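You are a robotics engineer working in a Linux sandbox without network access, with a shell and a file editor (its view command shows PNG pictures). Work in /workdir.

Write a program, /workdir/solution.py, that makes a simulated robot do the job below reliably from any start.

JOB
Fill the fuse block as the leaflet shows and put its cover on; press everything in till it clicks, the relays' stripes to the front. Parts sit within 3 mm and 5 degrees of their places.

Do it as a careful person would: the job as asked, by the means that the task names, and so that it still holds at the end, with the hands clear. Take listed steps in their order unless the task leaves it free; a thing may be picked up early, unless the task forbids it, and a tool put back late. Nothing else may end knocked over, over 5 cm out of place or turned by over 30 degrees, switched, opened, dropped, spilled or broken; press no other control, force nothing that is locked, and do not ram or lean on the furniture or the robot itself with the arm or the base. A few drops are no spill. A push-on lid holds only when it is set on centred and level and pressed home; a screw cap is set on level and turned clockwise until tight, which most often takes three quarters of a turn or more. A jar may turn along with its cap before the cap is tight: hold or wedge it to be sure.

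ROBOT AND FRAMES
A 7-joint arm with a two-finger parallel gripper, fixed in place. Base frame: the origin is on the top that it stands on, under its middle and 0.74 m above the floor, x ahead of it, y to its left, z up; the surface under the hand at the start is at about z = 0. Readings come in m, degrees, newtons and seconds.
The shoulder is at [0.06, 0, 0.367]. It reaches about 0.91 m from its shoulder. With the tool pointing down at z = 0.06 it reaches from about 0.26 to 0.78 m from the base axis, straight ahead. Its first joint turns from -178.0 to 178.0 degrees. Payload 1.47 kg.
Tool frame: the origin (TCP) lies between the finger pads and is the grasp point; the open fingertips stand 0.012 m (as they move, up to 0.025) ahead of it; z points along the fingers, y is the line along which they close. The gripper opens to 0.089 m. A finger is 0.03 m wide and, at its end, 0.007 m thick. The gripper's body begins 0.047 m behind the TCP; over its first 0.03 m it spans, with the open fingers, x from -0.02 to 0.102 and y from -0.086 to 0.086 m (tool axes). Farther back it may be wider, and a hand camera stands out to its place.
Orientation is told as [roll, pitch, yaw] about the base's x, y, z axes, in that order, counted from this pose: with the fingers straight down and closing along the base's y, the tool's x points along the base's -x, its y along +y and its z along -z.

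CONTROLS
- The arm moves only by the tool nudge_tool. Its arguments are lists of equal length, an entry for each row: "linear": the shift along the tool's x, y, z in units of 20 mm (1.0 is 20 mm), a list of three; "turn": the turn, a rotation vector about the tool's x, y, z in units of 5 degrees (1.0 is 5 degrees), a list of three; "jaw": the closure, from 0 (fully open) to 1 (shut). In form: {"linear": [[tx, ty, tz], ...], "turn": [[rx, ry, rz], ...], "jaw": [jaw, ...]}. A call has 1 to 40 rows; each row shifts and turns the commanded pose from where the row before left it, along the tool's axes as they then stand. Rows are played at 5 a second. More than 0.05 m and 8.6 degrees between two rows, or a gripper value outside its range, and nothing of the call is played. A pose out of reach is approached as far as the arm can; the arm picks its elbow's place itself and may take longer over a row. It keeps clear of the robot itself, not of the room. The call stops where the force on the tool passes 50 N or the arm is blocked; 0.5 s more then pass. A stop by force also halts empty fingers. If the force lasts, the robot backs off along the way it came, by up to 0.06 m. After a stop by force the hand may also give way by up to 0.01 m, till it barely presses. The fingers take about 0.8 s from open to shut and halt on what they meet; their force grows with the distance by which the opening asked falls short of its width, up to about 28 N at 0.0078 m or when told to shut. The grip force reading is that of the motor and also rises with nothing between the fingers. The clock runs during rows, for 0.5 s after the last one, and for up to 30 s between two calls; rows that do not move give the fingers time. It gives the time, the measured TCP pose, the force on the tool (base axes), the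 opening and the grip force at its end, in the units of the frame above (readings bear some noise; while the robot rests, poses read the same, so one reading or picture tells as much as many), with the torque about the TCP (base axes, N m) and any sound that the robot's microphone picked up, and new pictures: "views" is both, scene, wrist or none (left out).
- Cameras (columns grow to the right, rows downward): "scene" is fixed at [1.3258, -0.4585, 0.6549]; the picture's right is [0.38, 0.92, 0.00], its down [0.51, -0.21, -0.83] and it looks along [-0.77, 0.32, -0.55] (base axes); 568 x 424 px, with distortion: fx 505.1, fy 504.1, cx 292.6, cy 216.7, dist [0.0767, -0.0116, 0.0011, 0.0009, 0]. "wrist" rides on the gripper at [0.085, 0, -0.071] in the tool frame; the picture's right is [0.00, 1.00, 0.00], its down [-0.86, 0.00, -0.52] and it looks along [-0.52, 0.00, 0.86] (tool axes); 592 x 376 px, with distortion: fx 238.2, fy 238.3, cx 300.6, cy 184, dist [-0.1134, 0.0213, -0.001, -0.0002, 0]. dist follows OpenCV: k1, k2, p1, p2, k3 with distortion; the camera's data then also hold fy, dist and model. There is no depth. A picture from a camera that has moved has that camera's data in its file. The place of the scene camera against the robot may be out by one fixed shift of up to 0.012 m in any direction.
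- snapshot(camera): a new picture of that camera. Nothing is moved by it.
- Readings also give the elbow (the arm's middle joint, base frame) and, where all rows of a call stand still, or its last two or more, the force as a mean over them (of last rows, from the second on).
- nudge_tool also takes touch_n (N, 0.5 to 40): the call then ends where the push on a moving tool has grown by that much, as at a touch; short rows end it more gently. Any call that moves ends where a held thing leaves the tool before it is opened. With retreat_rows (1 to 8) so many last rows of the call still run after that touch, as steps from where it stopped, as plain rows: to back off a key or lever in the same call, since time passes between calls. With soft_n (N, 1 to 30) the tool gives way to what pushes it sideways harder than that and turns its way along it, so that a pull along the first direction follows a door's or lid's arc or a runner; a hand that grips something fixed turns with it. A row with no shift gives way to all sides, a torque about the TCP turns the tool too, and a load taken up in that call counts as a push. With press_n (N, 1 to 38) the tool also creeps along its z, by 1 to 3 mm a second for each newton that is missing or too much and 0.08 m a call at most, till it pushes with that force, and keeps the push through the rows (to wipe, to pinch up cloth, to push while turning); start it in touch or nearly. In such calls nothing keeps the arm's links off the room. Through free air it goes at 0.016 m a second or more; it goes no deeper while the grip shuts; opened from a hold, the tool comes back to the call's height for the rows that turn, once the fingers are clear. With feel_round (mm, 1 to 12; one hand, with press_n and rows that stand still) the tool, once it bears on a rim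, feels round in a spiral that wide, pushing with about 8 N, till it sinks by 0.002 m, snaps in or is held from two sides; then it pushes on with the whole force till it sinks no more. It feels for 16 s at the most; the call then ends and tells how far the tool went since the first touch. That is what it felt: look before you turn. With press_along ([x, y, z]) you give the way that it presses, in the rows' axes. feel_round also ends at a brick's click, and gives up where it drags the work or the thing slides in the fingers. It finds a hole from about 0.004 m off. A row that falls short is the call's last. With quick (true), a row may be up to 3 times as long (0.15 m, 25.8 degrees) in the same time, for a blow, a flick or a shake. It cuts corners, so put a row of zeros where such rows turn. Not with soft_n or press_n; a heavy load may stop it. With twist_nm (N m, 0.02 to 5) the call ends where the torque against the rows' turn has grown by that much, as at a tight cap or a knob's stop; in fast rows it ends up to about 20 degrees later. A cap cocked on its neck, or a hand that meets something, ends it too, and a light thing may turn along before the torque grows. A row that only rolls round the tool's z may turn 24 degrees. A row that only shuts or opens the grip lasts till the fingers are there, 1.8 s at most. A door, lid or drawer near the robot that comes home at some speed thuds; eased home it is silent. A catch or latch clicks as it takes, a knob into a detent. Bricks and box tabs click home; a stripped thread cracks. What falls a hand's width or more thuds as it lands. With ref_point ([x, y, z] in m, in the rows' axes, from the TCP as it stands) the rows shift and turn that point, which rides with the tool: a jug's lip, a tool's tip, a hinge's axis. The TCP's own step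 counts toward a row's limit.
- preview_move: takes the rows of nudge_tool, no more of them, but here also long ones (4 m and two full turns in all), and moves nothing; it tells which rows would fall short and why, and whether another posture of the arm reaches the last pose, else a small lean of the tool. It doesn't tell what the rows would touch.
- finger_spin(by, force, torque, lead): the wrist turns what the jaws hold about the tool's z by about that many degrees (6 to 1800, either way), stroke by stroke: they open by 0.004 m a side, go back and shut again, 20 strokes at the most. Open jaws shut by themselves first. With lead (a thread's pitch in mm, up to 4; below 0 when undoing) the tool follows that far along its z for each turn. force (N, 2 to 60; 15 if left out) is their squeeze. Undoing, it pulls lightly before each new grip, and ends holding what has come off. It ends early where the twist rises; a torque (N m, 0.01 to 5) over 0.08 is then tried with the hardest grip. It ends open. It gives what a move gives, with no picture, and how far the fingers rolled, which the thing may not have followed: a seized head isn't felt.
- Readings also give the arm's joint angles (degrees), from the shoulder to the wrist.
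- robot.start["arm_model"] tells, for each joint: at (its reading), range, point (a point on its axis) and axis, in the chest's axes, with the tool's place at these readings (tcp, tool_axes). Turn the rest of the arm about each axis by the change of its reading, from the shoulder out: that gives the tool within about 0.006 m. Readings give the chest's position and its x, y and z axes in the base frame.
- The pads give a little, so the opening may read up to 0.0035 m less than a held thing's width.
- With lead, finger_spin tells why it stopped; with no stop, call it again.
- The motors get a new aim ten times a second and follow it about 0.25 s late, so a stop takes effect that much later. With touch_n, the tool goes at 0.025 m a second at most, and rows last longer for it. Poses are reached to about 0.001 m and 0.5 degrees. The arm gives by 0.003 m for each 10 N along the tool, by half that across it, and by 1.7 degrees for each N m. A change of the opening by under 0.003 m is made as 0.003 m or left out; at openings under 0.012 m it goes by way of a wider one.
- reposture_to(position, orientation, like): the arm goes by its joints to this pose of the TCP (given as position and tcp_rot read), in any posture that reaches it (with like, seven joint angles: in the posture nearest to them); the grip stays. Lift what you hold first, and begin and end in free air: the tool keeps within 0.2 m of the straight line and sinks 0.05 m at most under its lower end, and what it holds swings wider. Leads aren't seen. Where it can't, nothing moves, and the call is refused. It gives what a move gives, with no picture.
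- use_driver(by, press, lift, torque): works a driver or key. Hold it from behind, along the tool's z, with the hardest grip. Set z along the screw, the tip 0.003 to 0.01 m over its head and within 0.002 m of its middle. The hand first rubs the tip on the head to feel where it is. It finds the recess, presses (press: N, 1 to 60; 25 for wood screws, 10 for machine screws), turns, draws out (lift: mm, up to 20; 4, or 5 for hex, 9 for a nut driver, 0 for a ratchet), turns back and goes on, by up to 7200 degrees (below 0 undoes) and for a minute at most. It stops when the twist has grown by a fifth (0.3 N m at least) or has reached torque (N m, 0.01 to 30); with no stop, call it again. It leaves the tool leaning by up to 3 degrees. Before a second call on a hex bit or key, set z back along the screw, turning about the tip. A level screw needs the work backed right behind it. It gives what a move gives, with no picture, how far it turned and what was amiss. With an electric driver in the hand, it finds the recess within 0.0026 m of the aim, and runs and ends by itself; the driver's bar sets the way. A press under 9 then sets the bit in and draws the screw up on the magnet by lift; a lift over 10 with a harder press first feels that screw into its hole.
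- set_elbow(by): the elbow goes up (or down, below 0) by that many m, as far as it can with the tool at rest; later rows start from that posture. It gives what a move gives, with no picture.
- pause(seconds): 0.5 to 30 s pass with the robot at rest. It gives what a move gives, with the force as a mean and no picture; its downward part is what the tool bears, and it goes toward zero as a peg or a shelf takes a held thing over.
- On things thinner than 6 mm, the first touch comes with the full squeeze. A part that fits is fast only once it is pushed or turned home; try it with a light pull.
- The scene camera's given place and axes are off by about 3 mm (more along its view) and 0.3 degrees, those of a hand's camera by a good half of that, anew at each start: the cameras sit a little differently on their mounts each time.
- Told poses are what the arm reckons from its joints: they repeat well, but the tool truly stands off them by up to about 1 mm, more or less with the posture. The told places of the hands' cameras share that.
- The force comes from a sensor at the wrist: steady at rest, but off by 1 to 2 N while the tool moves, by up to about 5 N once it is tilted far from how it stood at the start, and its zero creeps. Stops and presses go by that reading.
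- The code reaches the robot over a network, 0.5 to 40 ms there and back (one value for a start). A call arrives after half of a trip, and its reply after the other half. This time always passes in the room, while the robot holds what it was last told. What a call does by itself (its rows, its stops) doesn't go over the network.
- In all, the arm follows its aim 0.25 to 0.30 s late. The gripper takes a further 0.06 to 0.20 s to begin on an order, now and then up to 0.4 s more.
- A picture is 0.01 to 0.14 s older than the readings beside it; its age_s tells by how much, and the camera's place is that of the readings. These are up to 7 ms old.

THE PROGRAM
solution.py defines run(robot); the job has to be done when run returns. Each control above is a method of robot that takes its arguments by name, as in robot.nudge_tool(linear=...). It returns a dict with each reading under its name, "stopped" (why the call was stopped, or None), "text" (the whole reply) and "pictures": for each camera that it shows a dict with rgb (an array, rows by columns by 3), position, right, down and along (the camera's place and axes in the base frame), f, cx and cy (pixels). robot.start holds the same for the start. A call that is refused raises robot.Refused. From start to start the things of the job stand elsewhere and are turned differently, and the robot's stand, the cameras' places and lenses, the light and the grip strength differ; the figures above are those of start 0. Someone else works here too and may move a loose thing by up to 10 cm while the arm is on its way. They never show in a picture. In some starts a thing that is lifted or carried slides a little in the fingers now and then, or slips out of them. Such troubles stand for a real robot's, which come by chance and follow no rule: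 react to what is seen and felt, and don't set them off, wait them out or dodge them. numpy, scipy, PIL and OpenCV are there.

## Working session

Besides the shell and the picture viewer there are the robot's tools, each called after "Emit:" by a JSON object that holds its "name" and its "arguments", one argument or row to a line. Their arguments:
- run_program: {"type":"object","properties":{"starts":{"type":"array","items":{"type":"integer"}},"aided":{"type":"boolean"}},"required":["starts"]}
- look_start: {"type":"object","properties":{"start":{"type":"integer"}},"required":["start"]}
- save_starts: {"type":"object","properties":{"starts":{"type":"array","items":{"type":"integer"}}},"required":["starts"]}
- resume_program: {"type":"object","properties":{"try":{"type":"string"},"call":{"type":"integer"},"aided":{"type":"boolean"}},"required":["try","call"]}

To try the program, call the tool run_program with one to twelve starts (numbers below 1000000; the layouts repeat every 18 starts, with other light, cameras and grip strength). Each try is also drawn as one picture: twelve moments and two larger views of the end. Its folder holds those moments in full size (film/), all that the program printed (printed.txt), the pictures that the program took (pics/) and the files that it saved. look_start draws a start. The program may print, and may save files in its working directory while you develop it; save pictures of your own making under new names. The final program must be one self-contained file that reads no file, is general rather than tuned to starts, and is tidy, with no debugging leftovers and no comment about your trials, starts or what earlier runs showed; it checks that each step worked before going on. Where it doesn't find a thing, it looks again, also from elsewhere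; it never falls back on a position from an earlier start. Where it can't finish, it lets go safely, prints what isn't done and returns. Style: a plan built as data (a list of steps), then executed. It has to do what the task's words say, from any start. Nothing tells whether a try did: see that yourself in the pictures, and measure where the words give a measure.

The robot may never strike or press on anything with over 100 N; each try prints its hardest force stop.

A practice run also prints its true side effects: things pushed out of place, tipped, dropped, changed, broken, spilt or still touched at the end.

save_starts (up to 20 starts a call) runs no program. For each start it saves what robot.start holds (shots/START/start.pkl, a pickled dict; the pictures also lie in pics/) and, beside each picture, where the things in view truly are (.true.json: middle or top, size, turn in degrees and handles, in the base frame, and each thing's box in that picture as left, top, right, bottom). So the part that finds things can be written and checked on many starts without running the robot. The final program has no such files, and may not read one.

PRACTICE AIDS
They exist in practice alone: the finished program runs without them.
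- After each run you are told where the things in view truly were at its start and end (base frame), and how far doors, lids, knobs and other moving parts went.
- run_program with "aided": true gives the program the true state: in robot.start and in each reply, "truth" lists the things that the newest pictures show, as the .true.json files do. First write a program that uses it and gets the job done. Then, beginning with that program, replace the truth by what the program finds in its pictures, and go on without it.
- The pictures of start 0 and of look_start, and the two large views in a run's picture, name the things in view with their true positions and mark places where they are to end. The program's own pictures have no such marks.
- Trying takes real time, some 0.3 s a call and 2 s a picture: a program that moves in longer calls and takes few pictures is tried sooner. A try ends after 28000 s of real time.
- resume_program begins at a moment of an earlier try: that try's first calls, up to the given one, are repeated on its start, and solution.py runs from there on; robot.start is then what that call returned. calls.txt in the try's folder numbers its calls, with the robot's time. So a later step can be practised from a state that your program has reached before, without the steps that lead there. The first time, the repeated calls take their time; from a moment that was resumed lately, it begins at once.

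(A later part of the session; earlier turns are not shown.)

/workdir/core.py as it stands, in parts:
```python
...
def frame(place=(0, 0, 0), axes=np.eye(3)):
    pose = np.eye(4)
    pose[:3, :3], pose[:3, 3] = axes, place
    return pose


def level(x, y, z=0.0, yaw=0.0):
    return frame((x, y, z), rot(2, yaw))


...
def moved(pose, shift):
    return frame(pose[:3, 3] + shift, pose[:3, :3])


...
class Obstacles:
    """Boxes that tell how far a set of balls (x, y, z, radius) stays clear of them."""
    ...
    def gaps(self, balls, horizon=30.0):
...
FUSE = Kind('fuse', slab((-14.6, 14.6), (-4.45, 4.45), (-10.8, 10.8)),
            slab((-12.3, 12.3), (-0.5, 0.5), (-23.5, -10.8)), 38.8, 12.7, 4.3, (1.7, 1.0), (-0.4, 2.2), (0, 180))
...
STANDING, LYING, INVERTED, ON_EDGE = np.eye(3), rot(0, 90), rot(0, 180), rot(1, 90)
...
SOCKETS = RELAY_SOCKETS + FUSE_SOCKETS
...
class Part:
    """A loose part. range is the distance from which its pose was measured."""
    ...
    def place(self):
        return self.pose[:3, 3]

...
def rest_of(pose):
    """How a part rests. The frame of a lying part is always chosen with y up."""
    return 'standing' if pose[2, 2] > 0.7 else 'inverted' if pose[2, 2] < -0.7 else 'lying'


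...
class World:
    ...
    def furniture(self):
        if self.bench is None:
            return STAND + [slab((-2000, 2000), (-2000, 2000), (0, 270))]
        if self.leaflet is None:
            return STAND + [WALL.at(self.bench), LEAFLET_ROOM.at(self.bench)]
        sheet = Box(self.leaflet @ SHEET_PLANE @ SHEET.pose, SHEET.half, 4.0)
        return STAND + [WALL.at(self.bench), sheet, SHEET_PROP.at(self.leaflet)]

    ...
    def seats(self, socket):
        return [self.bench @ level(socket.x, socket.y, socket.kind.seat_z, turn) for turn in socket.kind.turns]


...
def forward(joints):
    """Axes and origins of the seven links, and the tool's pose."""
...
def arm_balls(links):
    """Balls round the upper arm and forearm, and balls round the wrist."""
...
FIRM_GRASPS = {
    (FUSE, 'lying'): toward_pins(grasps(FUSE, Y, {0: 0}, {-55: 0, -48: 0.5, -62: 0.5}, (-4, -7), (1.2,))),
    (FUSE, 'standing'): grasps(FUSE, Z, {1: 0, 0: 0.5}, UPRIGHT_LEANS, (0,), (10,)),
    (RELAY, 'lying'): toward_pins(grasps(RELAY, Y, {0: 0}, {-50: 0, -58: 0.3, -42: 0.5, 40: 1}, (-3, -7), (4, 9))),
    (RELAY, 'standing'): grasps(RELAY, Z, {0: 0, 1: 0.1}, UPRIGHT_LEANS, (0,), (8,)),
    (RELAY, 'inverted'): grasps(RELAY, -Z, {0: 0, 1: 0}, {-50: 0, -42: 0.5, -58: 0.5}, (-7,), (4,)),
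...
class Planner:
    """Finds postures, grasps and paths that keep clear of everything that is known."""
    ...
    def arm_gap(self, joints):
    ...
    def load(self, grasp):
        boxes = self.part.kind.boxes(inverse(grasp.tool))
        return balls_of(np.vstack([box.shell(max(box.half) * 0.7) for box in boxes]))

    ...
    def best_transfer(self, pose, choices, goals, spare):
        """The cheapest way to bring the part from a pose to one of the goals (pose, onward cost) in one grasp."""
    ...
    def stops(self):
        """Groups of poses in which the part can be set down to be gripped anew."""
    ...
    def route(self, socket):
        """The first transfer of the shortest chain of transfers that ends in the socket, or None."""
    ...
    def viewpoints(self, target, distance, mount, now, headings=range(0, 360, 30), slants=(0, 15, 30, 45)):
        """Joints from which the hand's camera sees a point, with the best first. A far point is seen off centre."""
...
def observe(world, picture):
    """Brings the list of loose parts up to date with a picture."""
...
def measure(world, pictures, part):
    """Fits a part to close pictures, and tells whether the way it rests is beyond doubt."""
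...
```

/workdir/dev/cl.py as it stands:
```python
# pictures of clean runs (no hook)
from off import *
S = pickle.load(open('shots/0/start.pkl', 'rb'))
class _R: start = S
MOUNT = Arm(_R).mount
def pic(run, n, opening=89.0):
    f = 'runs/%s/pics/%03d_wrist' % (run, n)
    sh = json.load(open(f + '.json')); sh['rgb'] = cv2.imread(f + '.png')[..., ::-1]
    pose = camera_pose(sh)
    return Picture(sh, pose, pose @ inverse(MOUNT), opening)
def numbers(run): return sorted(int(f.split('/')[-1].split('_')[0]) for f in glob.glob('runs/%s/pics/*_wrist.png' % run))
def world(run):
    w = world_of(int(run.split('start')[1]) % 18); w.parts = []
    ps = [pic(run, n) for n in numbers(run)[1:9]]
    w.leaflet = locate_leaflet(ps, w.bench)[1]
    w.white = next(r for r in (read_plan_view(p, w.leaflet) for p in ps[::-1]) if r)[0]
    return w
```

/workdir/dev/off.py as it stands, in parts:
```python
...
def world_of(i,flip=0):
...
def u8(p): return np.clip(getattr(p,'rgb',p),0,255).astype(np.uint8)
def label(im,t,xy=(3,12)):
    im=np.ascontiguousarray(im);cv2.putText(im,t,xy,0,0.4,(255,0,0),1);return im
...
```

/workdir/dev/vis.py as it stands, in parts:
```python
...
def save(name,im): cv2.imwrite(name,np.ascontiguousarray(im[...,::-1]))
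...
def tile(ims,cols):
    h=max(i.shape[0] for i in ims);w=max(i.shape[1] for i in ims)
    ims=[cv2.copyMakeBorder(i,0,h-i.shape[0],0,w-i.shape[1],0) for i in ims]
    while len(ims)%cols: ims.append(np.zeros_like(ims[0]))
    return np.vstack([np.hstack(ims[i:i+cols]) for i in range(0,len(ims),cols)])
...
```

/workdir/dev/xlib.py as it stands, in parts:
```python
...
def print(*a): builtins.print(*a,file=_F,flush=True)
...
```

```bash
cd /workdir; cat > dev/c18.py <<'E'
from cl import *
run = '042_start89'; w = world(run); now = np.array([0, 10, 0, 100, 0, 60, 0.])
cols = 'grey purple black green blue yellow orange red yellow orange green'.split()
base = [Part(c, w.seats(s)[0], seated=True) for c, s in zip(cols[:10], SOCKETS)] + [Part('clear', level(340, -136, 50.5, -172))]
w.parts = list(base); p = pic(run, 659); observe(w, p); g = [q for q in w.parts if q.colour == 'green' and not q.seated][0]; measure(w, [p], g)
P = Planner(w, g); seats = [(moved(seat, Z * 5), 0.0) for seat in w.seats(SOCKETS[10])]
for grp in P.stops():
    d = [P.best_transfer(goal, FIRM_GRASPS.get((FUSE, rest_of(goal)), []), seats, 4) for goal in grp]
    print(grp[0][:3, 3], rest_of(grp[0]), 'direct', sum(x is not None for x in d))
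for k in range(5):
    r = Planner(w, g).route(SOCKETS[10]); print(r and (r.cost, r.goal[:3, 3]))
    if not r: break
    w.blocked.append(r.goal)
E
PYTHONPATH=dev:$PYTHONPATH python dev/c18.py; cat > dev/c19.py <<'E'
from cl import *
run = sys.argv[1]; ns = [n for n in numbers(run) if int(sys.argv[2]) <= n <= int(sys.argv[3])]
ims = [label(cv2.resize(u8(pic(run, n)), None, fx=.42, fy=.42), str(n)) for n in ns]
vis.save('v/a.png', vis.tile(ims, 6))
E
PYTHONPATH=dev:$PYTHONPATH python dev/c19.py 042_start89 380 650
```

```text
[ 70.  390.    4.5] lying direct 3
[-30.  370.    4.5] lying direct 6
[ 10.  470.    4.5] lying direct 5
[214.  434.   28.8] standing direct 2
[214.  486.   28.8] standing direct 2
[258.  434.   28.8] standing direct 2
[258.  486.   28.8] standing direct 2
[302.  434.   28.8] standing direct 2
[302.  486.   28.8] standing direct 2
[346.  434.   28.8] standing direct 2
[346.  486.   28.8] standing direct 2
(1.1079816633477362, array([ 70. , 390. ,   4.5]))
(0.937886895683734, array([-30. , 370. ,   4.5]))
(0.7536962043726005, array([ 10. , 470. ,   4.5]))
None
```

View /workdir/v/a.png

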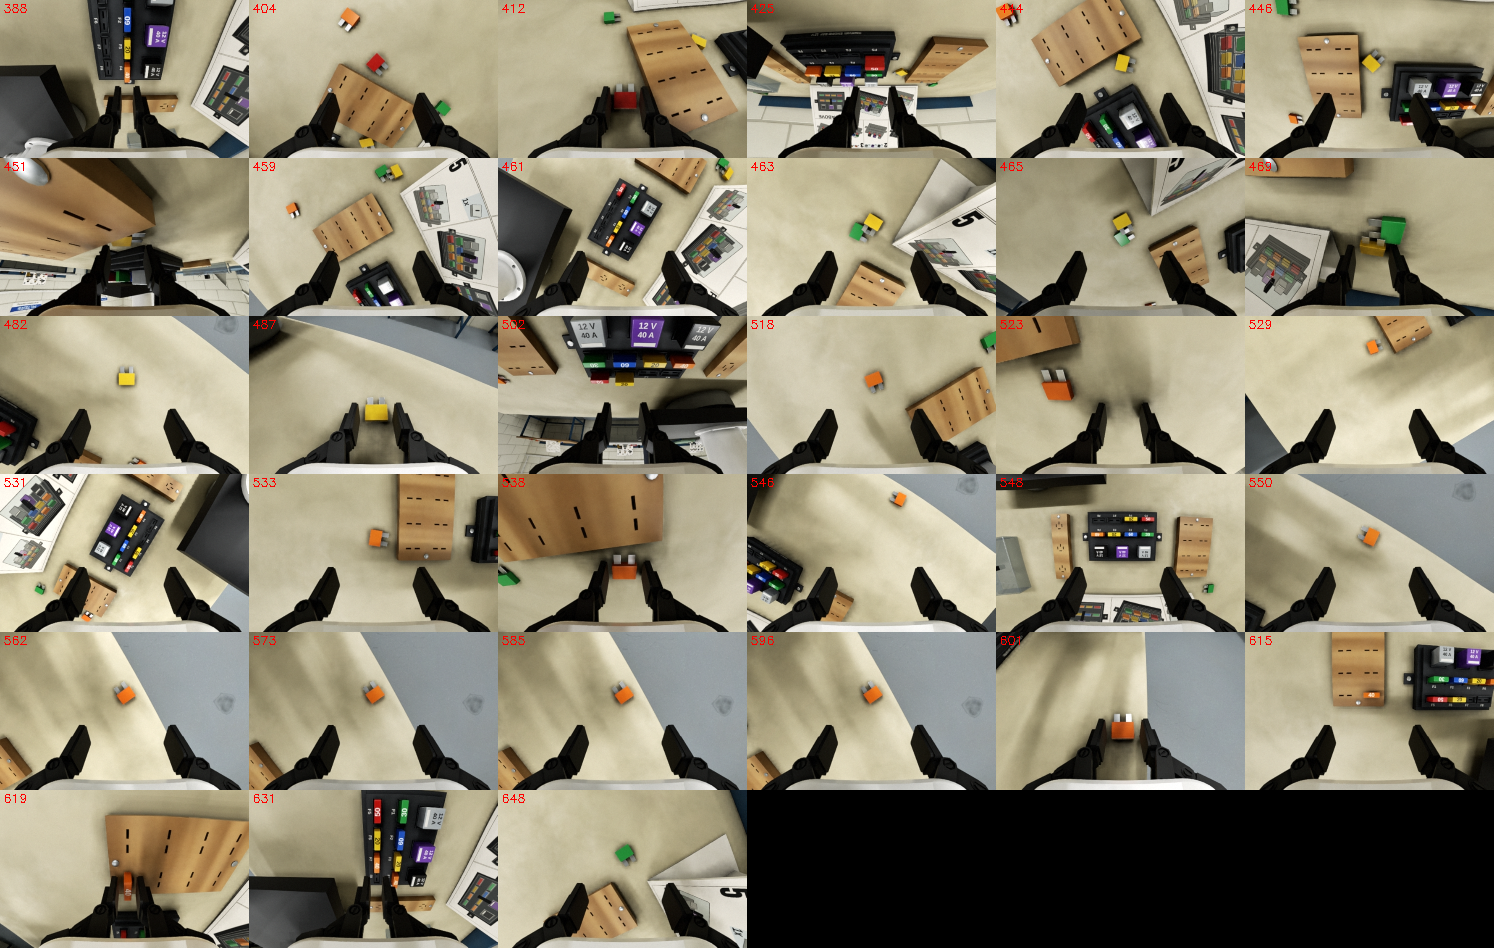

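```bash
cd /workdir; cat > dev/c20.py <<'E'
from cl import *
run = '042_start89'; w = world(run); now = np.array([0, 10, 0, 100, 0, 60, 0.])
for T in ((524, 553, 4.5), (538.8, 559.2, 4.5), (580, 560, 4.5), (600, 500, 4.5)):
    w.parts = [Part('green', frame(T, LYING))]
    print(T, [len(list(Planner(w).viewpoints(np.array(T), d, MOUNT, now))) for d in (190, 230, 260, 300)])
E
PYTHONPATH=dev:$PYTHONPATH python dev/c20.py; sed -n 215,240p core.py; sed -n '/^def arm_balls/,/^# ----/p' core.py; head -3 runs/042_start88/calls.txt; cat runs/042_start88/printed.txt; grep -n -i "block\|stop" runs/042_start88/calls.txt | head; ls runs/042_start88/film
```

```text
(524, 553, 4.5) [3, 5, 6, 11]
(538.8, 559.2, 4.5) [0, 2, 3, 5]
(580, 560, 4.5) [0, 0, 1, 3]
(600, 500, 4.5) [0, 0, 0, 1]
           + [slab((-71.5, 71.5), (18.7, 53.3), (0, COLLAR_Z))])
FUSE_HOLDER = slab((-262, -158), (-58, 118), (0, HOLDER_Z))
RELAY_HOLDER = slab((151, 199), (-65, 125), (0, HOLDER_Z))
HOLDER_SLOTS = [(x, y) for y in (-66, -22, 22, 66) for x in (26, -26)]
RELAY_RACK = [(175, -32), (175, 30), (175, 92)]
FIXTURES = BLOCK + COLLARS + [TABS, FUSE_HOLDER, RELAY_HOLDER]
WALL = slab((-1500, 1500), (415, 600), (0, 1500))
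WORK_TOP = slab((-560, 640), (-385, 380), (-1, 0))

SHEET_PLANE = frame(axes=rot(0, 60))
SHEET = slab((-210, 210), (6, 306), (-2, 0))
SHEET_PROP = slab((-210, 210), (45, 197), (0, 70))
LEAFLET_ROOM = slab((-260, 360), (140, 420), (0, 270))

TABLE = slab((-2000, 2000), (-2000, 2000), (-200, 0))
STAND = [slab((-135, 137), (-128, 215), (74, 100), 10), post(0, 0, (-10, 10), 90),
         post(60, 0, (130, 300), 66), post(-105, 175, (0, 1200), 28)]


@dataclass(eq=False)
class Part:
    """A loose part. range is the distance from which its pose was measured."""
    colour: str
    pose: np.ndarray
    range: float = np.inf
    sightings: int = 1
def arm_balls(links):
    """Balls round the upper arm and forearm, and balls round the wrist."""
    (upper, shoulder), (fore, elbow), (wrist_axes, wrist) = links[2], links[3], links[5]
    limb = [shoulder + upper @ p for p in ((0, 0, 150), (0, 0, 220), LINKS[2])]
    limb += [elbow + fore @ p for p in ((-60, 0, 70), (-77.5, 0, 150), (-77.5, 0, 230))]
    joint = [wrist, wrist + wrist_axes @ (-76, 0, 10), wrist + wrist_axes @ (-76, 0, 60)]
    return balls_of(limb, 72), np.column_stack([joint, (76, 56, 48)])


def postures(pose):
    """The sets of joint angles that reach a pose with the arm facing it, sampled along the last joint."""
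    a, b = LINKS[2], LINKS[3]
    q7 = np.arange(JOINT_LOW[6], JOINT_HIGH[6], 2.0)
    axes6 = (pose[:3, :3] * FLIP) @ rot(2, -q7)
    back = SHOULDER - (pose[:3, 3] - LINKS[6, 2] * pose[:3, 2] - axes6 @ LINKS[5])
    bend = ((back ** 2).sum(1) - a @ a - b @ b) / (2 * np.linalg.norm(a) * np.linalg.norm(b))
    found = []
    with np.errstate(invalid='ignore'):
        q4 = np.degrees(np.arctan2(a[0], a[2]) - np.arctan2(b[0], b[2]) + np.arccos(bend))
        in4, in6 = -(rot(1, -q4) @ a + b), np.einsum('nji,nj->ni', axes6, back)
        spread = np.arccos(in4[:, 2] / np.hypot(in6[:, 0], in6[:, 2]))
        for wrist_side in (1, -1):
            q6 = np.degrees(wrist_side * spread - np.arctan2(in6[:, 0], in6[:, 2]))
            in5 = np.einsum('nij,nj->ni', rot(1, q6), in6)
            q5 = np.degrees(np.arctan2(0, in4[:, 0]) - np.arctan2(in5[:, 1], in5[:, 0]))
            axes3 = axes6 @ rot(1, -q6) @ rot(2, -q5) @ rot(1, -q4)
            for side in (1, -1):
                q1 = np.degrees(np.arctan2(side * axes3[:, 1, 2], side * axes3[:, 0, 2]))
                q2 = np.degrees(side * np.arccos(axes3[:, 2, 2]))
                q3 = np.degrees(np.arctan2(side * axes3[:, 2, 1], -side * axes3[:, 2, 0]))
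                found.append(np.column_stack([q1, q2, q3, q4, q5, q6, q7]))
        joints = (np.vstack(found) + 180) % 360 - 180
        facing = np.cos(np.radians(joints[:, 0] - heading_of(pose[:3, 3] - 150 * pose[:3, 2] - SHOULDER))) > 0
        return joints[facing & ((joints >= JOINT_LOW) & (joints <= JOINT_HIGH)).all(1)]


def awkwardness(joints):
    """Low for an elbow that is up and joints that are far from their limits."""
    room = np.minimum(joints - JOINT_LOW, JOINT_HIGH - joints)
    return ((joints[..., 2] / 45) ** 2 + 0.25 * (joints[..., 4] / 60) ** 2 + 0.4 * (joints[..., 5] < 0)
            + (np.maximum(0, 1 - room / 12) ** 2).sum(-1))


# ---------------------------------------------------------------- planning
1 1.0 s nudge_tool
2 5.2 s reposture_to
3 5.2 s snapshot
Trying again: the blue fuse is no longer where it was.
Trying again: the arm was stopped: the arm was blocked (upper arm on something outside); the commanded pose is now the measured one.
Trying again: the blue fuse is no longer where it was.
00_0s.png
01_34s.png
02_89s.png
03_129s.png
04_179s.png
05_257s.png
06_404s.png
07_561s.png
08_692s.png
09_813s.png
10_999s.png
11_1142s.png
```

View /workdir/runs/042_start88/film.png

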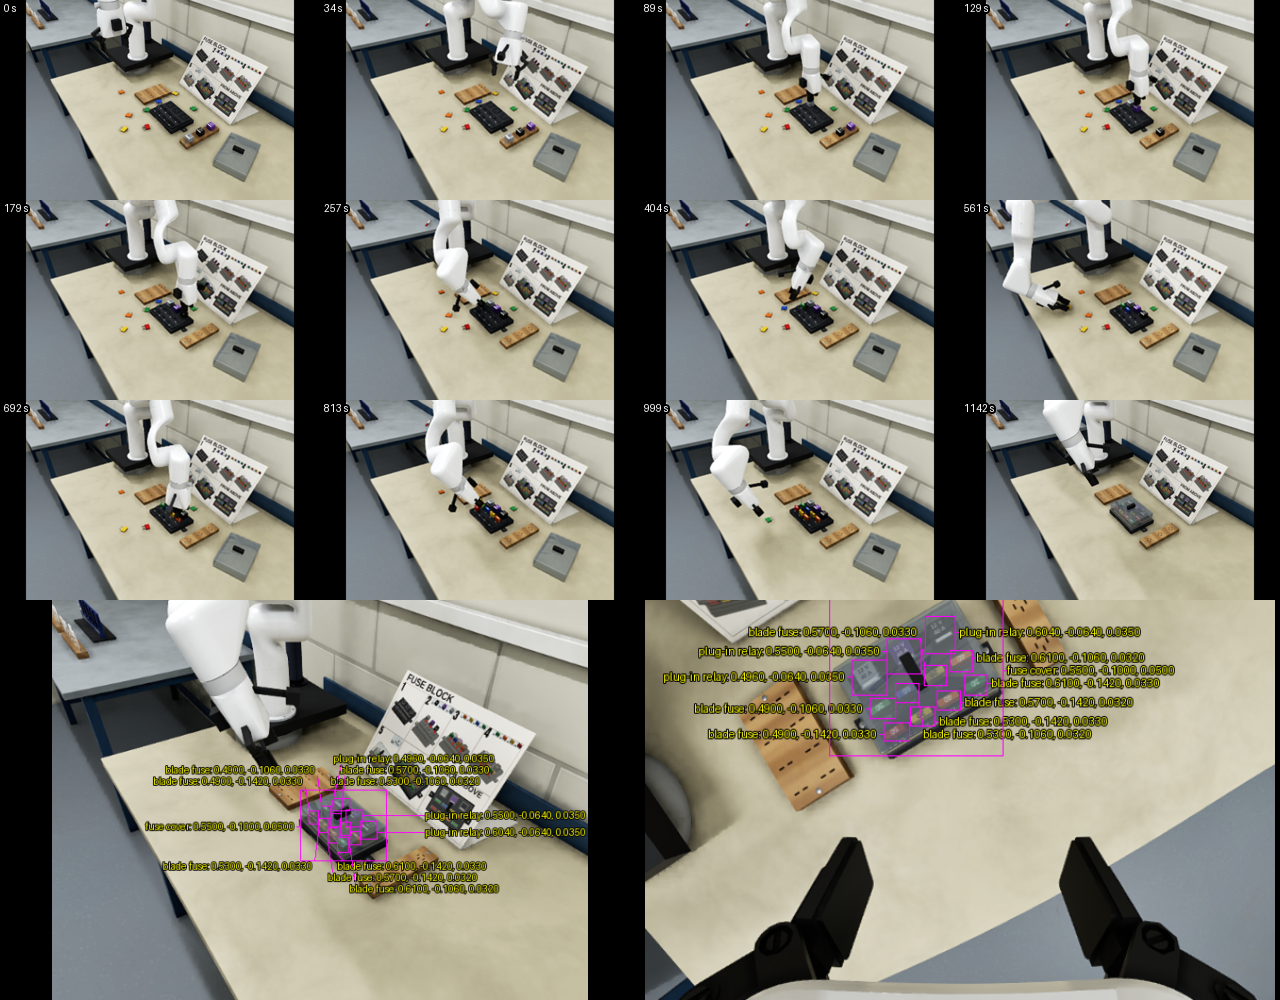

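```bash
cd /workdir; PYTHONPATH=dev:$PYTHONPATH python dev/c19.py 042_start88 170 400; sed -n 185,300p runs/042_start88/calls.txt | awk '{printf "%s:%s:%s  ", $1,$2,substr($4,1,4)}'; echo; grep -l "blocked" runs/*/out.txt runs/*/printed.txt 2>/dev/null | xargs grep -h -H "blocked" | cut -c1-260
```

```text
185:302.3:repo  186:302.3:snap  187:305.0:nudg  188:306.3:repo  189:310.3:nudg  190:312.3:nudg  191:314.5:nudg  192:316.5:nudg  193:318.5:repo  194:319.7:repo  195:321.7:nudg  196:321.7:snap  197:324.2:repo  198:324.2:snap  199:326.6:nudg  200:328.0:repo  201:333.1:repo  202:337.6:nudg  203:337.7:snap  204:339.3:nudg  205:340.3:nudg  206:343.0:repo  207:344.2:repo  208:345.8:nudg  209:345.8:snap  210:347.4:repo  211:347.4:snap  212:349.4:repo  213:349.4:snap  214:353.6:nudg  215:355.0:repo  216:356.3:repo  217:360.2:nudg  218:362.3:nudg  219:370.4:nudg  220:372.4:nudg  221:374.1:repo  222:375.2:repo  223:377.0:nudg  224:377.0:snap  225:379.1:nudg  226:381.4:repo  227:384.3:repo  228:387.3:repo  229:388.2:nudg  230:389.3:repo  231:391.9:repo  232:393.2:repo  233:394.6:repo  234:396.1:nudg  235:396.1:snap  236:398.5:repo  237:398.5:snap  238:401.4:repo  239:401.4:snap  240:404.3:nudg  241:407.5:repo  242:408.8:repo  243:413.3:nudg  244:413.4:snap  245:415.0:nudg  246:416.0:nudg  247:418.4:repo  248:419.9:nudg  249:420.0:snap  250:421.8:repo  251:421.8:snap  252:424.2:repo  253:424.2:snap  254:426.5:nudg  255:430.1:repo  256:431.4:repo  257:435.9:nudg  258:436.0:snap  259:437.4:nudg  260:439.6:nudg  261:442.7:repo  262:443.7:nudg  263:447.7:nudg  264:450.9:nudg  265:452.2:nudg  266:454.4:nudg  267:456.1:repo  268:457.2:repo  269:458.8:nudg  270:458.8:snap  271:460.7:nudg  272:462.4:repo  273:463.4:repo  274:468.2:nudg  275:468.2:snap  276:469.7:nudg  277:471.9:nudg  278:473.0:repo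  279:475.6:repo  280:478.2:repo  281:479.2:nudg  282:481.9:nudg  283:482.9:nudg  284:486.2:nudg  285:489.6:nudg  286:490.8:nudg  287:492.6:nudg  288:492.6:snap  289:494.1:nudg  290:495.5:repo  291:497.6:nudg  292:499.5:nudg  293:500.5:nudg  294:501.5:nudg  295:502.4:nudg  296:503.4:nudg  297:504.4:nudg  298:505.4:nudg  299:506.3:nudg  300:507.3:nudg  
runs/034_start1108/out.txt:#203 swing off 7.607357236868758 the arm was blocked (arm near the robot's body); the commanded pose is now the measured one [-52.2   6.7  49.7 173.2 -17.8 -27.2 -81.4] [-57.9, 14.3, 49.1, 172.4, -18.0, -30.0, -80.8]
runs/034_start1108/out.txt:#203 PRINT Trying again: the arm was stopped: the arm was blocked (arm near the robot's body); the commanded pose is now the measured one.
runs/003_start7/printed.txt:go [ 0.27   -0.0902  0.0944] err mm [ 87.3 -18.5  -3.1] deg [  1.91  -2.4  -21.68] stopped in row 11: the arm was blocked (upper arm on something outside); the commanded pose is now the measured one [-111.3, -80.4, 95.5, 149.0, 89.6
runs/042_start88/printed.txt:Trying again: the arm was stopped: the arm was blocked (upper arm on something outside); the commanded pose is now the measured one.
```

View /workdir/v/a.png

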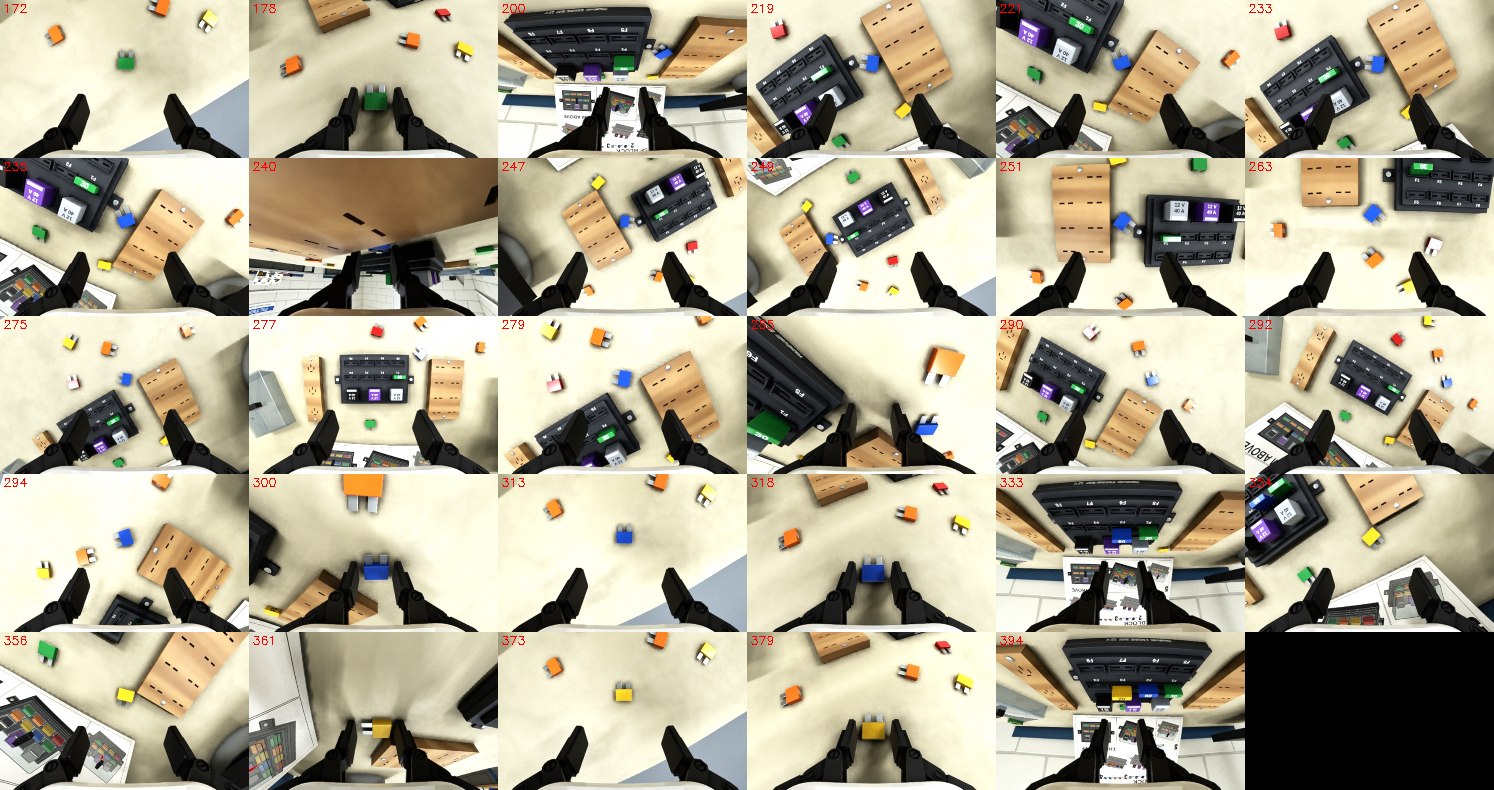

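```bash
cd /workdir; cat > solution.py <<'E'
def run(robot):
    s = robot.start
    print({k: s.get(k) for k in ('position', 'tcp_rot', 'joint angles', 'elbow', 'stopped', 'ft_force')})
    robot.snapshot(camera='scene')
E
```

```text
(no output)
```

Emit:
{"name": "resume_program", "arguments": {
  "try": "042_start88",
  "call": 228
}}

```text
start 88: the program ran to its end; ended at 389 s after 1 calls; force stops 0; side effects: none; picture: runs/043_start88/film.png
truly, at the start (base frame, m): blade fuse middle [0.562, 0.038, 0.004], turned 3.0 degrees; blade fuse middle [0.417, -0.083, 0.004], turned -129.0 degrees; blade fuse middle [0.491, -0.328, 0.004], turned 118.0 degrees; blade fuse middle [0.215, -0.203, 0.004], turned 86.0 degrees; blade fuse middle [0.541, -0.236, 0.004], turned 163.0 degrees; blade fuse middle [0.403, 0.04, 0.004], turned 16.0 degrees; blade fuse middle [0.417, -0.258, 0.004], turned 42.0 degrees; blade fuse middle [0.432, -0.172, 0.004], turned 139.0 degrees; plug-in relay middle [0.725, -0.132, 0.025], turned 0.0 degrees; plug-in relay middle [0.725, -0.008, 0.025], turned 0.0 degrees; plug-in relay middle [0.725, -0.07, 0.025], turned 0.0 degrees; fuse cover middle [0.894, -0.028, 0.03], turned -69.0 degrees
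truly, at the end (base frame, m): blade fuse middle [0.562, 0.038, 0.004], turned 3.0 degrees; blade fuse middle [0.422, -0.176, 0.004], turned -129.0 degrees; blade fuse middle [0.491, -0.328, 0.004], turned 118.0 degrees; blade fuse middle [0.215, -0.203, 0.004], turned 86.0 degrees; blade fuse middle [0.541, -0.236, 0.004], turned 163.0 degrees; blade fuse middle [0.403, 0.04, 0.004], turned 16.0 degrees; blade fuse middle [0.417, -0.258, 0.004], turned 42.0 degrees; blade fuse middle [0.49, -0.106, 0.033], turned 180.0 degrees; plug-in relay middle [0.496, -0.064, 0.035], turned 0.0 degrees; plug-in relay middle [0.55, -0.064, 0.035], turned 0.0 degrees; plug-in relay middle [0.604, -0.064, 0.035], turned 0.0 degrees; fuse cover middle [0.894, -0.028, 0.03], turned -69.0 degrees; leaflet middle [0.546, 0.203, 0.133], turned -3.0 degrees
{'position': [0.6664, 0.2053, 0.3873], 'tcp_rot': [-9.1, 86.7, -169.4], 'joint angles': [74.2, 64.4, -79.8, 127.2, -9.6, -67.7, 67.2], 'elbow': [0.183, 0.2441, 0.485], 'stopped': 'the arm was blocked (upper arm on something outside); the commanded pose is now the measured one', 'ft_force': [-0.3, 0.9, 0.8]}
```

```bash
cd /workdir; cp good_036.py solution.py; ls runs/043_start88/pics | tail -3
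```

```text
269_scene.json
269_scene.png
```

View /workdir/runs/043_start88/pics/269_scene.png

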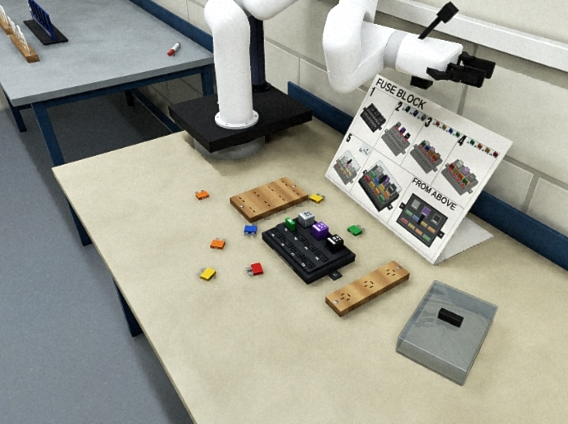

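```bash
cd /workdir; sed -n '/robot.s shape and joints/,/^def arm_balls/p' core.py; cat > dev/c21.py <<'E'
from cl import *
w = world_of(16); w.parts = []; print(w.bench[:3,3], w.leaflet[:3,3])
q = np.array([74.2, 64.4, -79.8, 127.2, -9.6, -67.7, 67.2]); links, pose = forward(q); limb, wrist = arm_balls(links)
print(pose[:3,3], limb, wrist, Planner(w).arm_gap(q), sep='\n')
for b in w.furniture(): print(b.pose[:3,3], b.half, Obstacles([b]).gaps(limb, 200))
E
PYTHONPATH=dev:$PYTHONPATH python dev/c21.py
```

```text
# ---------------------------------------------------------------- the robot's shape and joints

FULL_OPENING = 89.0
SHOULDER = np.array([60.0, 0.0, 367.0])
LINKS = np.array([[0, 0, 0], [0, 0, 0], [52.5, 0, 293], [-77.5, 0, 342.5], [0, 0, 0], [-76, 0, 97], [0, 0, 150]])
JOINT_LOW = np.array([-172, -112, -170, 33, -168, -88, -163.0])
JOINT_HIGH = np.array([125, 114, 170, 174, 168, 168, 163.0])
FLIP = np.array([-1.0, -1.0, 1.0])
PALM = np.array([[0, 22, -95, 42], [0, -22, -95, 42], [0, 0, -135, 48], [0, 24, -68, 26], [0, -24, -68, 26],
                 [-35, 15, -107, 30], [-35, -15, -107, 30], [90.7, 0, -80, 23], [62, 0, -105, 20]], float)


def tip_z(opening):
    """How far the fingertips stand ahead of the TCP."""
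    return np.sqrt(55.0 ** 2 - (opening / 2 - 9) ** 2) - 29.5


def hand_balls(opening):
    blade = np.vstack([grid(np.linspace(-15, 15, 7), (0,), (0, -7, -15, -24, -33)),
                       grid(np.linspace(-15, 15, 7), (1,), (0, -3, -6, -9, -12, -15, -19, -24, -29, -34))])
    blade[:, 1] *= 7 - 0.45 * blade[:, 2]
    finger = np.vstack([balls_of(blade), balls_of(grid((-8, 8), (12,), (-46,)), 15),
                        balls_of(grid((-8, 8), (25,), (-61,)), 17)])
    finger += (0, opening / 2, tip_z(opening), 0)
    return np.vstack([finger, finger * (1, -1, 1, 1), PALM])


def forward(joints):
    """Axes and origins of the seven links, and the tool's pose."""
    axes, place, links = np.eye(3), SHOULDER, []
    for i, angle in enumerate(joints):
        axes = axes @ rot(2 - i % 2, angle)
        links.append((axes, place))
        place = place + axes @ LINKS[i]
    return links, frame(place, axes * FLIP)


def arm_balls(links):
[ 550. -100.    0.] [580.  95.   0.]
[666.8 205.1 387. ]
[[ 96.8 130.2 431.8  72. ]
 [114.  190.9 462.1  72. ]
 [182.8 244.1 485.2  72. ]
 [273.2 230.9 472.9  72. ]
 [336.6 186.6 446.1  72. ]
 [386.4 132.2 415.1  72. ]]
[[456.5  55.8 371.4  76. ]
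 [444.  125.4 400.9  56. ]
 [491.  142.3 397.9  48. ]]
-1.0500409104497805
[ 1.  43.5 87. ] (np.float64(136.0), np.float64(171.5), np.float64(13.0)) [200 200 200 200 200 200]
[0. 0. 0.] (np.float64(0.0), np.float64(0.0), np.float64(10.0)) [200 200 200 200 200 200]
[ 60.   0. 215.] (np.float64(0.0), np.float64(0.0), np.float64(85.0)) [ 50.9 118.2 192.1 200.  200.  200. ]
[-105.  175.  600.] (np.float64(0.0), np.float64(0.0), np.float64(600.0)) [106.8 119.6 195.9 200.  200.  200. ]
[550.  407.5 750. ] (np.float64(1500.0), np.float64(92.5), np.float64(750.0)) [112.8  52.1  -1.1  12.1  56.4 110.8]
[580.  173.9 134.6] (np.float64(210.0), np.float64(150.0), np.float64(1.0)) [200.  200.  200.  154.  118.2 113.5]
[580. 216.  35.] (np.float64(210.0), np.float64(76.0), np.float64(35.0)) [200 200 200 200 200 200]
```

```bash
cd /workdir
sed -n '/^class Obstacles/,/^# ----/p' core.py; cat dev/p2.py; ls dev; cat > dev/c22.py <<'E'
from cl import *
O = pickle.load(open('dev/plans2.pkl', 'rb')); np.set_printoptions(precision=2)
for name, ref in (('paper', lambda o: o['paper']), ('deck', lambda o: o['deck'] / (0.95, 1, 1.01))):
    H = np.array([cv2.cvtColor(np.float32(o['seen'] / ref(o))[None], cv2.COLOR_RGB2HSV)[0] for o in O.values()]); H[:, 7, 0] = (H[:, 7, 0] + 180) % 360 - 180
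    print(name)
    for i, c in enumerate('grey purple black green blue yellow orange red yellow orange green'.split()):
        print('  ', c, 'h', np.percentile(H[:, i, 0], (0, 50, 100)), 's', np.percentile(H[:, i, 1], (0, 50, 100)), 'v', np.percentile(H[:, i, 2], (0, 50, 100)))
E
PYTHONPATH=dev:$PYTHONPATH python dev/c22.py
```

```text
class Obstacles:
    """Boxes that tell how far a set of balls (x, y, z, radius) stays clear of them."""

    def __init__(self, boxes):
        self.axes = np.array([box.pose[:3, :3] for box in boxes])
        self.middles = np.array([box.pose[:3, 3] for box in boxes])
        self.halves = np.array([box.half for box in boxes])
        self.roundings = np.array([box.rounding for box in boxes])
        corners = np.array([box.corners() for box in boxes])
        self.low, self.high = corners.min(1), corners.max(1)

    def gaps(self, balls, horizon=30.0):
        points, radii = balls[:, :3], balls[:, 3:]
        near = ((self.high > (points - radii).min(0) - horizon)
                & (self.low < (points + radii).max(0) + horizon)).all(1)
        if not near.any():
            return np.full(len(balls), horizon)
        beyond = np.abs((points - self.middles[near, None]) @ self.axes[near]) - self.halves[near, None]
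        distance = np.linalg.norm(np.maximum(beyond, 0), axis=2) + np.minimum(beyond.max(2), 0)
        return np.minimum((distance - self.roundings[near, None]).min(0) - radii[:, 0], horizon)

    def gap(self, balls, horizon=30.0):
        return self.gaps(balls, horizon).min()


# ---------------------------------------------------------------- the things of the job
from off import *
def desc(t,w):
    R=t.pick.pose[:3,:3];lean=np.degrees(np.arcsin(-R[2,0]))
    return 'w%.0f l%.0f c%.1f/%.1f/%.1f'%(t.grasp.width,lean,t.grasp.cost,t.pick.cost,t.put.cost)
for i in map(int,sys.argv[1:]) if len(sys.argv)>1 else [0,1,2,3,4,5,6,7,8,9,10,11,12,13,14,15,16,17]:
  for flip in (0,180):
    w=world_of(i,flip);out=[];t0=time.time()
    for s in SOCKETS+[COVER_SEAT]:
        c=[p for p in w.parts if p.kind is s.kind and not p.seated]
        if not c: continue
        p=c[0];o=[];b=(inverse(w.bench)@p.pose)[:2,3]
        for k in range(5):
            t=Planner(w,p).route(s)
            if t is None:
                g=Planner(w,p).drag(np.zeros(7))
                if g is None: o.append('FAIL');break
                o.append('DRAG%s lean%.0f'%(g[1][:2]@w.bench[:2,:2],np.degrees(np.arcsin(-g[0].pose[2,0]))));p.pose=moved(p.pose,g[1]);continue
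            p.pose=t.goal
            if t.final: o.append('' if t.grasp.cost+t.pick.cost+t.put.cost<2.5 else desc(t,w));break
            o.append('['+desc(t,w)+' '+rest_of(t.goal)[:2]+']')
        p.pose=w.seats(s)[0];p.seated=True
        if 'DRAG' in ''.join(o) or 'FAIL' in ''.join(o): out.append('%s%s%s'%(s.name,np.round(b).astype(int),''.join(o)))
    print(i,flip,'%.0fs'%(time.time()-t0),' '.join(out),flush=True)
b1.py
build.sh
c1.py
c10.py
c11.py
c12.py
c13.py
c14.py
c15.py
c16.py
c17.py
c18.py
c19.py
c2.py
c20.py
c21.py
c3.py
c4.py
c5.py
c6.py
c7.py
c8.py
c9.py
cal.pkl
calls.py
cl.py
clk.py
d1.py
d2.py
d3.py
d4.py
d5.py
d6.py
d7.py
d8.py
e1.py
e10.py
e100.py
e11.py
e12.py
e2.py
e20.py
e21.py
e22.py
e23.py
e24.py
e25.py
e26.py
e27.py
e28.py
e29.py
e3.py
e4.py
e5.py
e6.py
e7.pkl
e7.py
e8.py
e9.py
e99.py
ed.py
fin.py
fin2.py
fits.pkl
h1.py
h2.py
h3.py
h4.py
h5.py
h6.py
hook.py
k1.py
l1.py
l2.py
l3.py
leaf.pkl
lf.py
lint.py
m1.py
m2.py
m3.py
m4.py
m5.py
m6.py
m7.py
mont.py
off.py
p1.py
p2.py
p3.py
p4.py
pk.sh
plans.pkl
plans2.pkl
q1.py
q2.py
q3.py
q4.py
q5.py
q6.py
q7.py
q8.py
r1.py
r2.py
r3.py
r4.py
r5.py
s1.py
s2.pkl
s2.py
s3.py
stops.py
sum.py
swings.pkl
t1.py
t2.py
t3.py
t5.py
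t6.py
u1.py
u2.py
vis.py
x1.pkl
x1.py
xlib.py
paper
   grey h [ 16.61  99.85 205.31] s [0.01 0.04 0.22] v [0.47 0.57 0.77]
   purple h [260.55 268.91 302.94] s [0.31 0.41 0.44] v [0.48 0.58 0.72]
   black h [  5.39 107.95 317.77] s [0.01 0.04 0.24] v [0.2  0.24 0.33]
   green h [108.83 131.21 140.61] s [0.34 0.41 0.46] v [0.5  0.64 0.83]
   blue h [215.12 218.25 220.56] s [0.38 0.53 0.59] v [0.59 0.72 0.8 ]
   yellow h [43.28 47.04 49.95] s [0.54 0.59 0.65] v [0.71 0.78 0.99]
   orange h [25.06 28.26 35.98] s [0.52 0.58 0.65] v [0.81 0.88 0.99]
   red h [-0.3   3.49  8.02] s [0.51 0.57 0.64] v [0.63 0.73 0.96]
   yellow h [42.52 46.78 50.54] s [0.53 0.58 0.65] v [0.7  0.77 0.99]
   orange h [24.79 28.04 35.01] s [0.51 0.57 0.64] v [0.82 0.87 0.99]
   green h [109.24 131.46 140.21] s [0.33 0.38 0.42] v [0.58 0.68 0.84]
deck
   grey h [ 55.67 105.13 173.15] s [0.   0.03 0.05] v [1.64 1.98 2.46]
   purple h [265.31 268.62 272.11] s [0.37 0.41 0.44] v [1.7  2.02 2.5 ]
   black h [ 18.45 129.33 220.41] s [0.   0.02 0.05] v [0.69 0.86 0.96]
   green h [128.65 131.91 135.11] s [0.37 0.41 0.44] v [1.92 2.21 2.49]
   blue h [215.22 218.32 220.39] s [0.48 0.53 0.58] v [2.22 2.44 2.83]
   yellow h [43.88 46.85 52.  ] s [0.54 0.6  0.63] v [2.33 2.7  2.95]
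   orange h [23.61 28.36 40.05] s [0.5  0.58 0.63] v [2.4  3.05 3.47]
   red h [1.8  3.28 4.93] s [0.52 0.58 0.62] v [2.18 2.5  2.77]
   yellow h [43.86 46.76 52.03] s [0.53 0.58 0.63] v [2.31 2.69 2.94]
   orange h [24.29 28.24 38.76] s [0.49 0.57 0.62] v [2.4  3.05 3.45]
   green h [128.02 132.1  135.73] s [0.34 0.39 0.42] v [2.12 2.37 2.58]
```

```bash
cd /workdir; cat > dev/c23.py <<'E'
from cl import *
import collections
run = '042_start95'; w = world(run)
T = {'green': [(231,-191),(599,13)], 'blue': [(400,-239)], 'yellow': [(381,-118),(517,32)], 'orange': [(460,14),(396,9)], 'red': [(189,114)], 'grey': [(594,-195)], 'black': [(675,-70)], 'clear': [(829,-120)], 'purple': [(675,-8),(446,-64)]}
ns = numbers(run); ns = ns[1:16] + ns[20:70:2]; ps = [pic(run, n) for n in ns]
for white in ((1,1,1), (1.05,1,.93), (1.105,1,.86)):
    w.white = np.array(white) / np.mean(white); good = collections.Counter(); bad = []
    for n, p in zip(ns, ps):
        w.parts = []; p.shares = {}; observe(w, p)
        for q in w.parts:
            m = [t for t in T[q.colour] if np.linalg.norm(q.place[:2] - t) < 16]
            if m: good[q.colour + str(m[0][0])] += 1
            else: bad.append((n, q.colour, q.place[:2].round().astype(int).tolist()))
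    print(white, sorted(good.items()), bad, flush=True)
E
time PYTHONPATH=dev:$PYTHONPATH python dev/c23.py
```

```text
(1, 1, 1) [('black675', 7), ('blue400', 14), ('clear829', 8), ('green231', 23), ('green599', 20), ('grey594', 5), ('orange396', 24), ('orange460', 19), ('purple675', 6), ('red189', 9), ('yellow381', 19), ('yellow517', 18)] [(4, 'grey', [805, -52]), (19, 'green', [1047, 177]), (22, 'grey', [781, -151]), (101, 'grey', [675, -70]), (150, 'black', [581, -173]), (150, 'grey', [798, -90]), (202, 'grey', [596, 16]), (202, 'grey', [675, -70])]
(1.05, 1, 0.93) [('black675', 7), ('blue400', 16), ('clear829', 9), ('green231', 23), ('green599', 21), ('grey594', 11), ('orange396', 24), ('orange460', 20), ('purple675', 7), ('red189', 9), ('yellow381', 22), ('yellow517', 18)] [(101, 'grey', [675, -70]), (150, 'black', [581, -173]), (150, 'grey', [798, -90]), (155, 'black', [603, -184]), (202, 'grey', [596, 16]), (202, 'grey', [675, -70])]
(1.105, 1, 0.86) [('black675', 8), ('blue400', 17), ('clear829', 10), ('green231', 23), ('green599', 20), ('grey594', 6), ('orange396', 24), ('orange460', 18), ('purple675', 7), ('red189', 9), ('yellow381', 5), ('yellow517', 10)] [(15, 'grey', [822, -58]), (27, 'yellow', [404, 7]), (49, 'yellow', [464, 21]), (49, 'yellow', [403, 9]), (83, 'yellow', [403, 8]), (83, 'black', [578, -175]), (101, 'grey', [596, 15]), (101, 'grey', [675, -70]), (150, 'black', [581, -173]), (155, 'black', [603, -184]), (185, 'black', [579, -173]), (202, 'grey', [675, -70])]
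real	1m16.015s
user	1m15.041s
sys	0m1.188s
```

```bash
cd /workdir; cat > dev/c24.py <<'E'
from cl import *
import collections
D = pickle.load(open('dev/plans.pkl', 'rb')); O = pickle.load(open('dev/plans2.pkl', 'rb'))
def wh(o, k):
    a, b = o['paper'], o['deck'] / (0.95, 1, 1.01); v = (a / a.mean()) ** (1 - k) * (b / b.mean()) ** k; return v / v.mean()
dev = {s: np.abs(np.log(wh(O[s], 1) / wh(O[s], 0))).sum() for s in O}
S = sorted(dev, key=lambda s: -dev[s])[:24][int(sys.argv[1])::2]
for s in S:
    e = D[s]; w = world_of(s % 18); T = w.parts; w.leaflet = e['leaflet']; ps = [pic(e['run'], n) for n in e['ns'][:10]]; row = []
    for k in (0, 0.5):
        w.white = wh(O[s], k); good = collections.defaultdict(list); bad = 0
        for p in ps:
            w.parts = []; p.shares = {}; observe(w, p)
            for q in w.parts:
                m = [i for i, t in enumerate(T) if t.kind is q.kind and np.linalg.norm(q.place[:2] - t.place[:2]) < 18]
                if m: good[m[0]].append(q.colour)
                else: bad += 1
        mixed = sum(len(v) - collections.Counter(v).most_common(1)[0][1] for v in good.values())
        row.append('n%d parts%d grey%d mixed%d bad%d' % (sum(map(len, good.values())), len(good), sum(v.count('grey') for v in good.values()), mixed, bad))
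    print(s, round(dev[s], 2), ' | '.join(row), flush=True)
E
(PYTHONPATH=dev:$PYTHONPATH python dev/c24.py 0 > /tmp/a0 & PYTHONPATH=dev:$PYTHONPATH python dev/c24.py 1 > /tmp/a1; wait); cat /tmp/a0 /tmp/a1
```

```text
95 0.26 n50 parts12 grey2 mixed0 bad3 | n56 parts12 grey3 mixed0 bad0
1153 0.13 n53 parts12 grey3 mixed0 bad1 | n53 parts12 grey3 mixed0 bad1
85 0.11 n52 parts12 grey3 mixed0 bad3 | n53 parts12 grey4 mixed0 bad0
76 0.11 n51 parts12 grey4 mixed0 bad0 | n51 parts12 grey4 mixed0 bad0
1036 0.1 n50 parts12 grey5 mixed0 bad0 | n50 parts12 grey5 mixed0 bad0
1057 0.1 n54 parts12 grey5 mixed1 bad0 | n54 parts12 grey6 mixed1 bad2
15 0.09 n53 parts12 grey4 mixed1 bad2 | n55 parts12 grey4 mixed1 bad1
64 0.09 n53 parts12 grey2 mixed0 bad0 | n53 parts12 grey2 mixed0 bad0
82 0.08 n56 parts12 grey5 mixed0 bad0 | n56 parts12 grey5 mixed0 bad0
68 0.08 n60 parts12 grey5 mixed0 bad1 | n60 parts12 grey5 mixed0 bad2
1087 0.08 n50 parts12 grey3 mixed0 bad0 | n51 parts12 grey3 mixed0 bad0
77 0.07 n53 parts12 grey3 mixed0 bad1 | n54 parts12 grey4 mixed0 bad1
55 0.13 n52 parts12 grey3 mixed0 bad1 | n52 parts12 grey3 mixed0 bad1
43 0.11 n50 parts12 grey3 mixed0 bad0 | n50 parts12 grey3 mixed0 bad0
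1016 0.11 n58 parts12 grey4 mixed0 bad0 | n58 parts12 grey4 mixed0 bad0
67 0.1 n52 parts12 grey4 mixed1 bad1 | n54 parts12 grey5 mixed1 bad1
1157 0.1 n57 parts12 grey3 mixed0 bad0 | n58 parts12 grey3 mixed0 bad0
7 0.1 n53 parts12 grey3 mixed0 bad0 | n53 parts12 grey3 mixed0 bad0
87 0.09 n53 parts12 grey6 mixed0 bad1 | n53 parts12 grey6 mixed0 bad1
52 0.08 n55 parts12 grey2 mixed0 bad0 | n55 parts12 grey2 mixed0 bad1
93 0.08 n53 parts12 grey2 mixed0 bad0 | n53 parts12 grey2 mixed0 bad1
90 0.08 n61 parts12 grey5 mixed2 bad1 | n61 parts12 grey5 mixed2 bad0
1108 0.07 n49 parts12 grey3 mixed0 bad0 | n49 parts12 grey3 mixed0 bad0
12 0.07 n54 parts12 grey3 mixed0 bad1 | n54 parts12 grey3 mixed0 bad0
```

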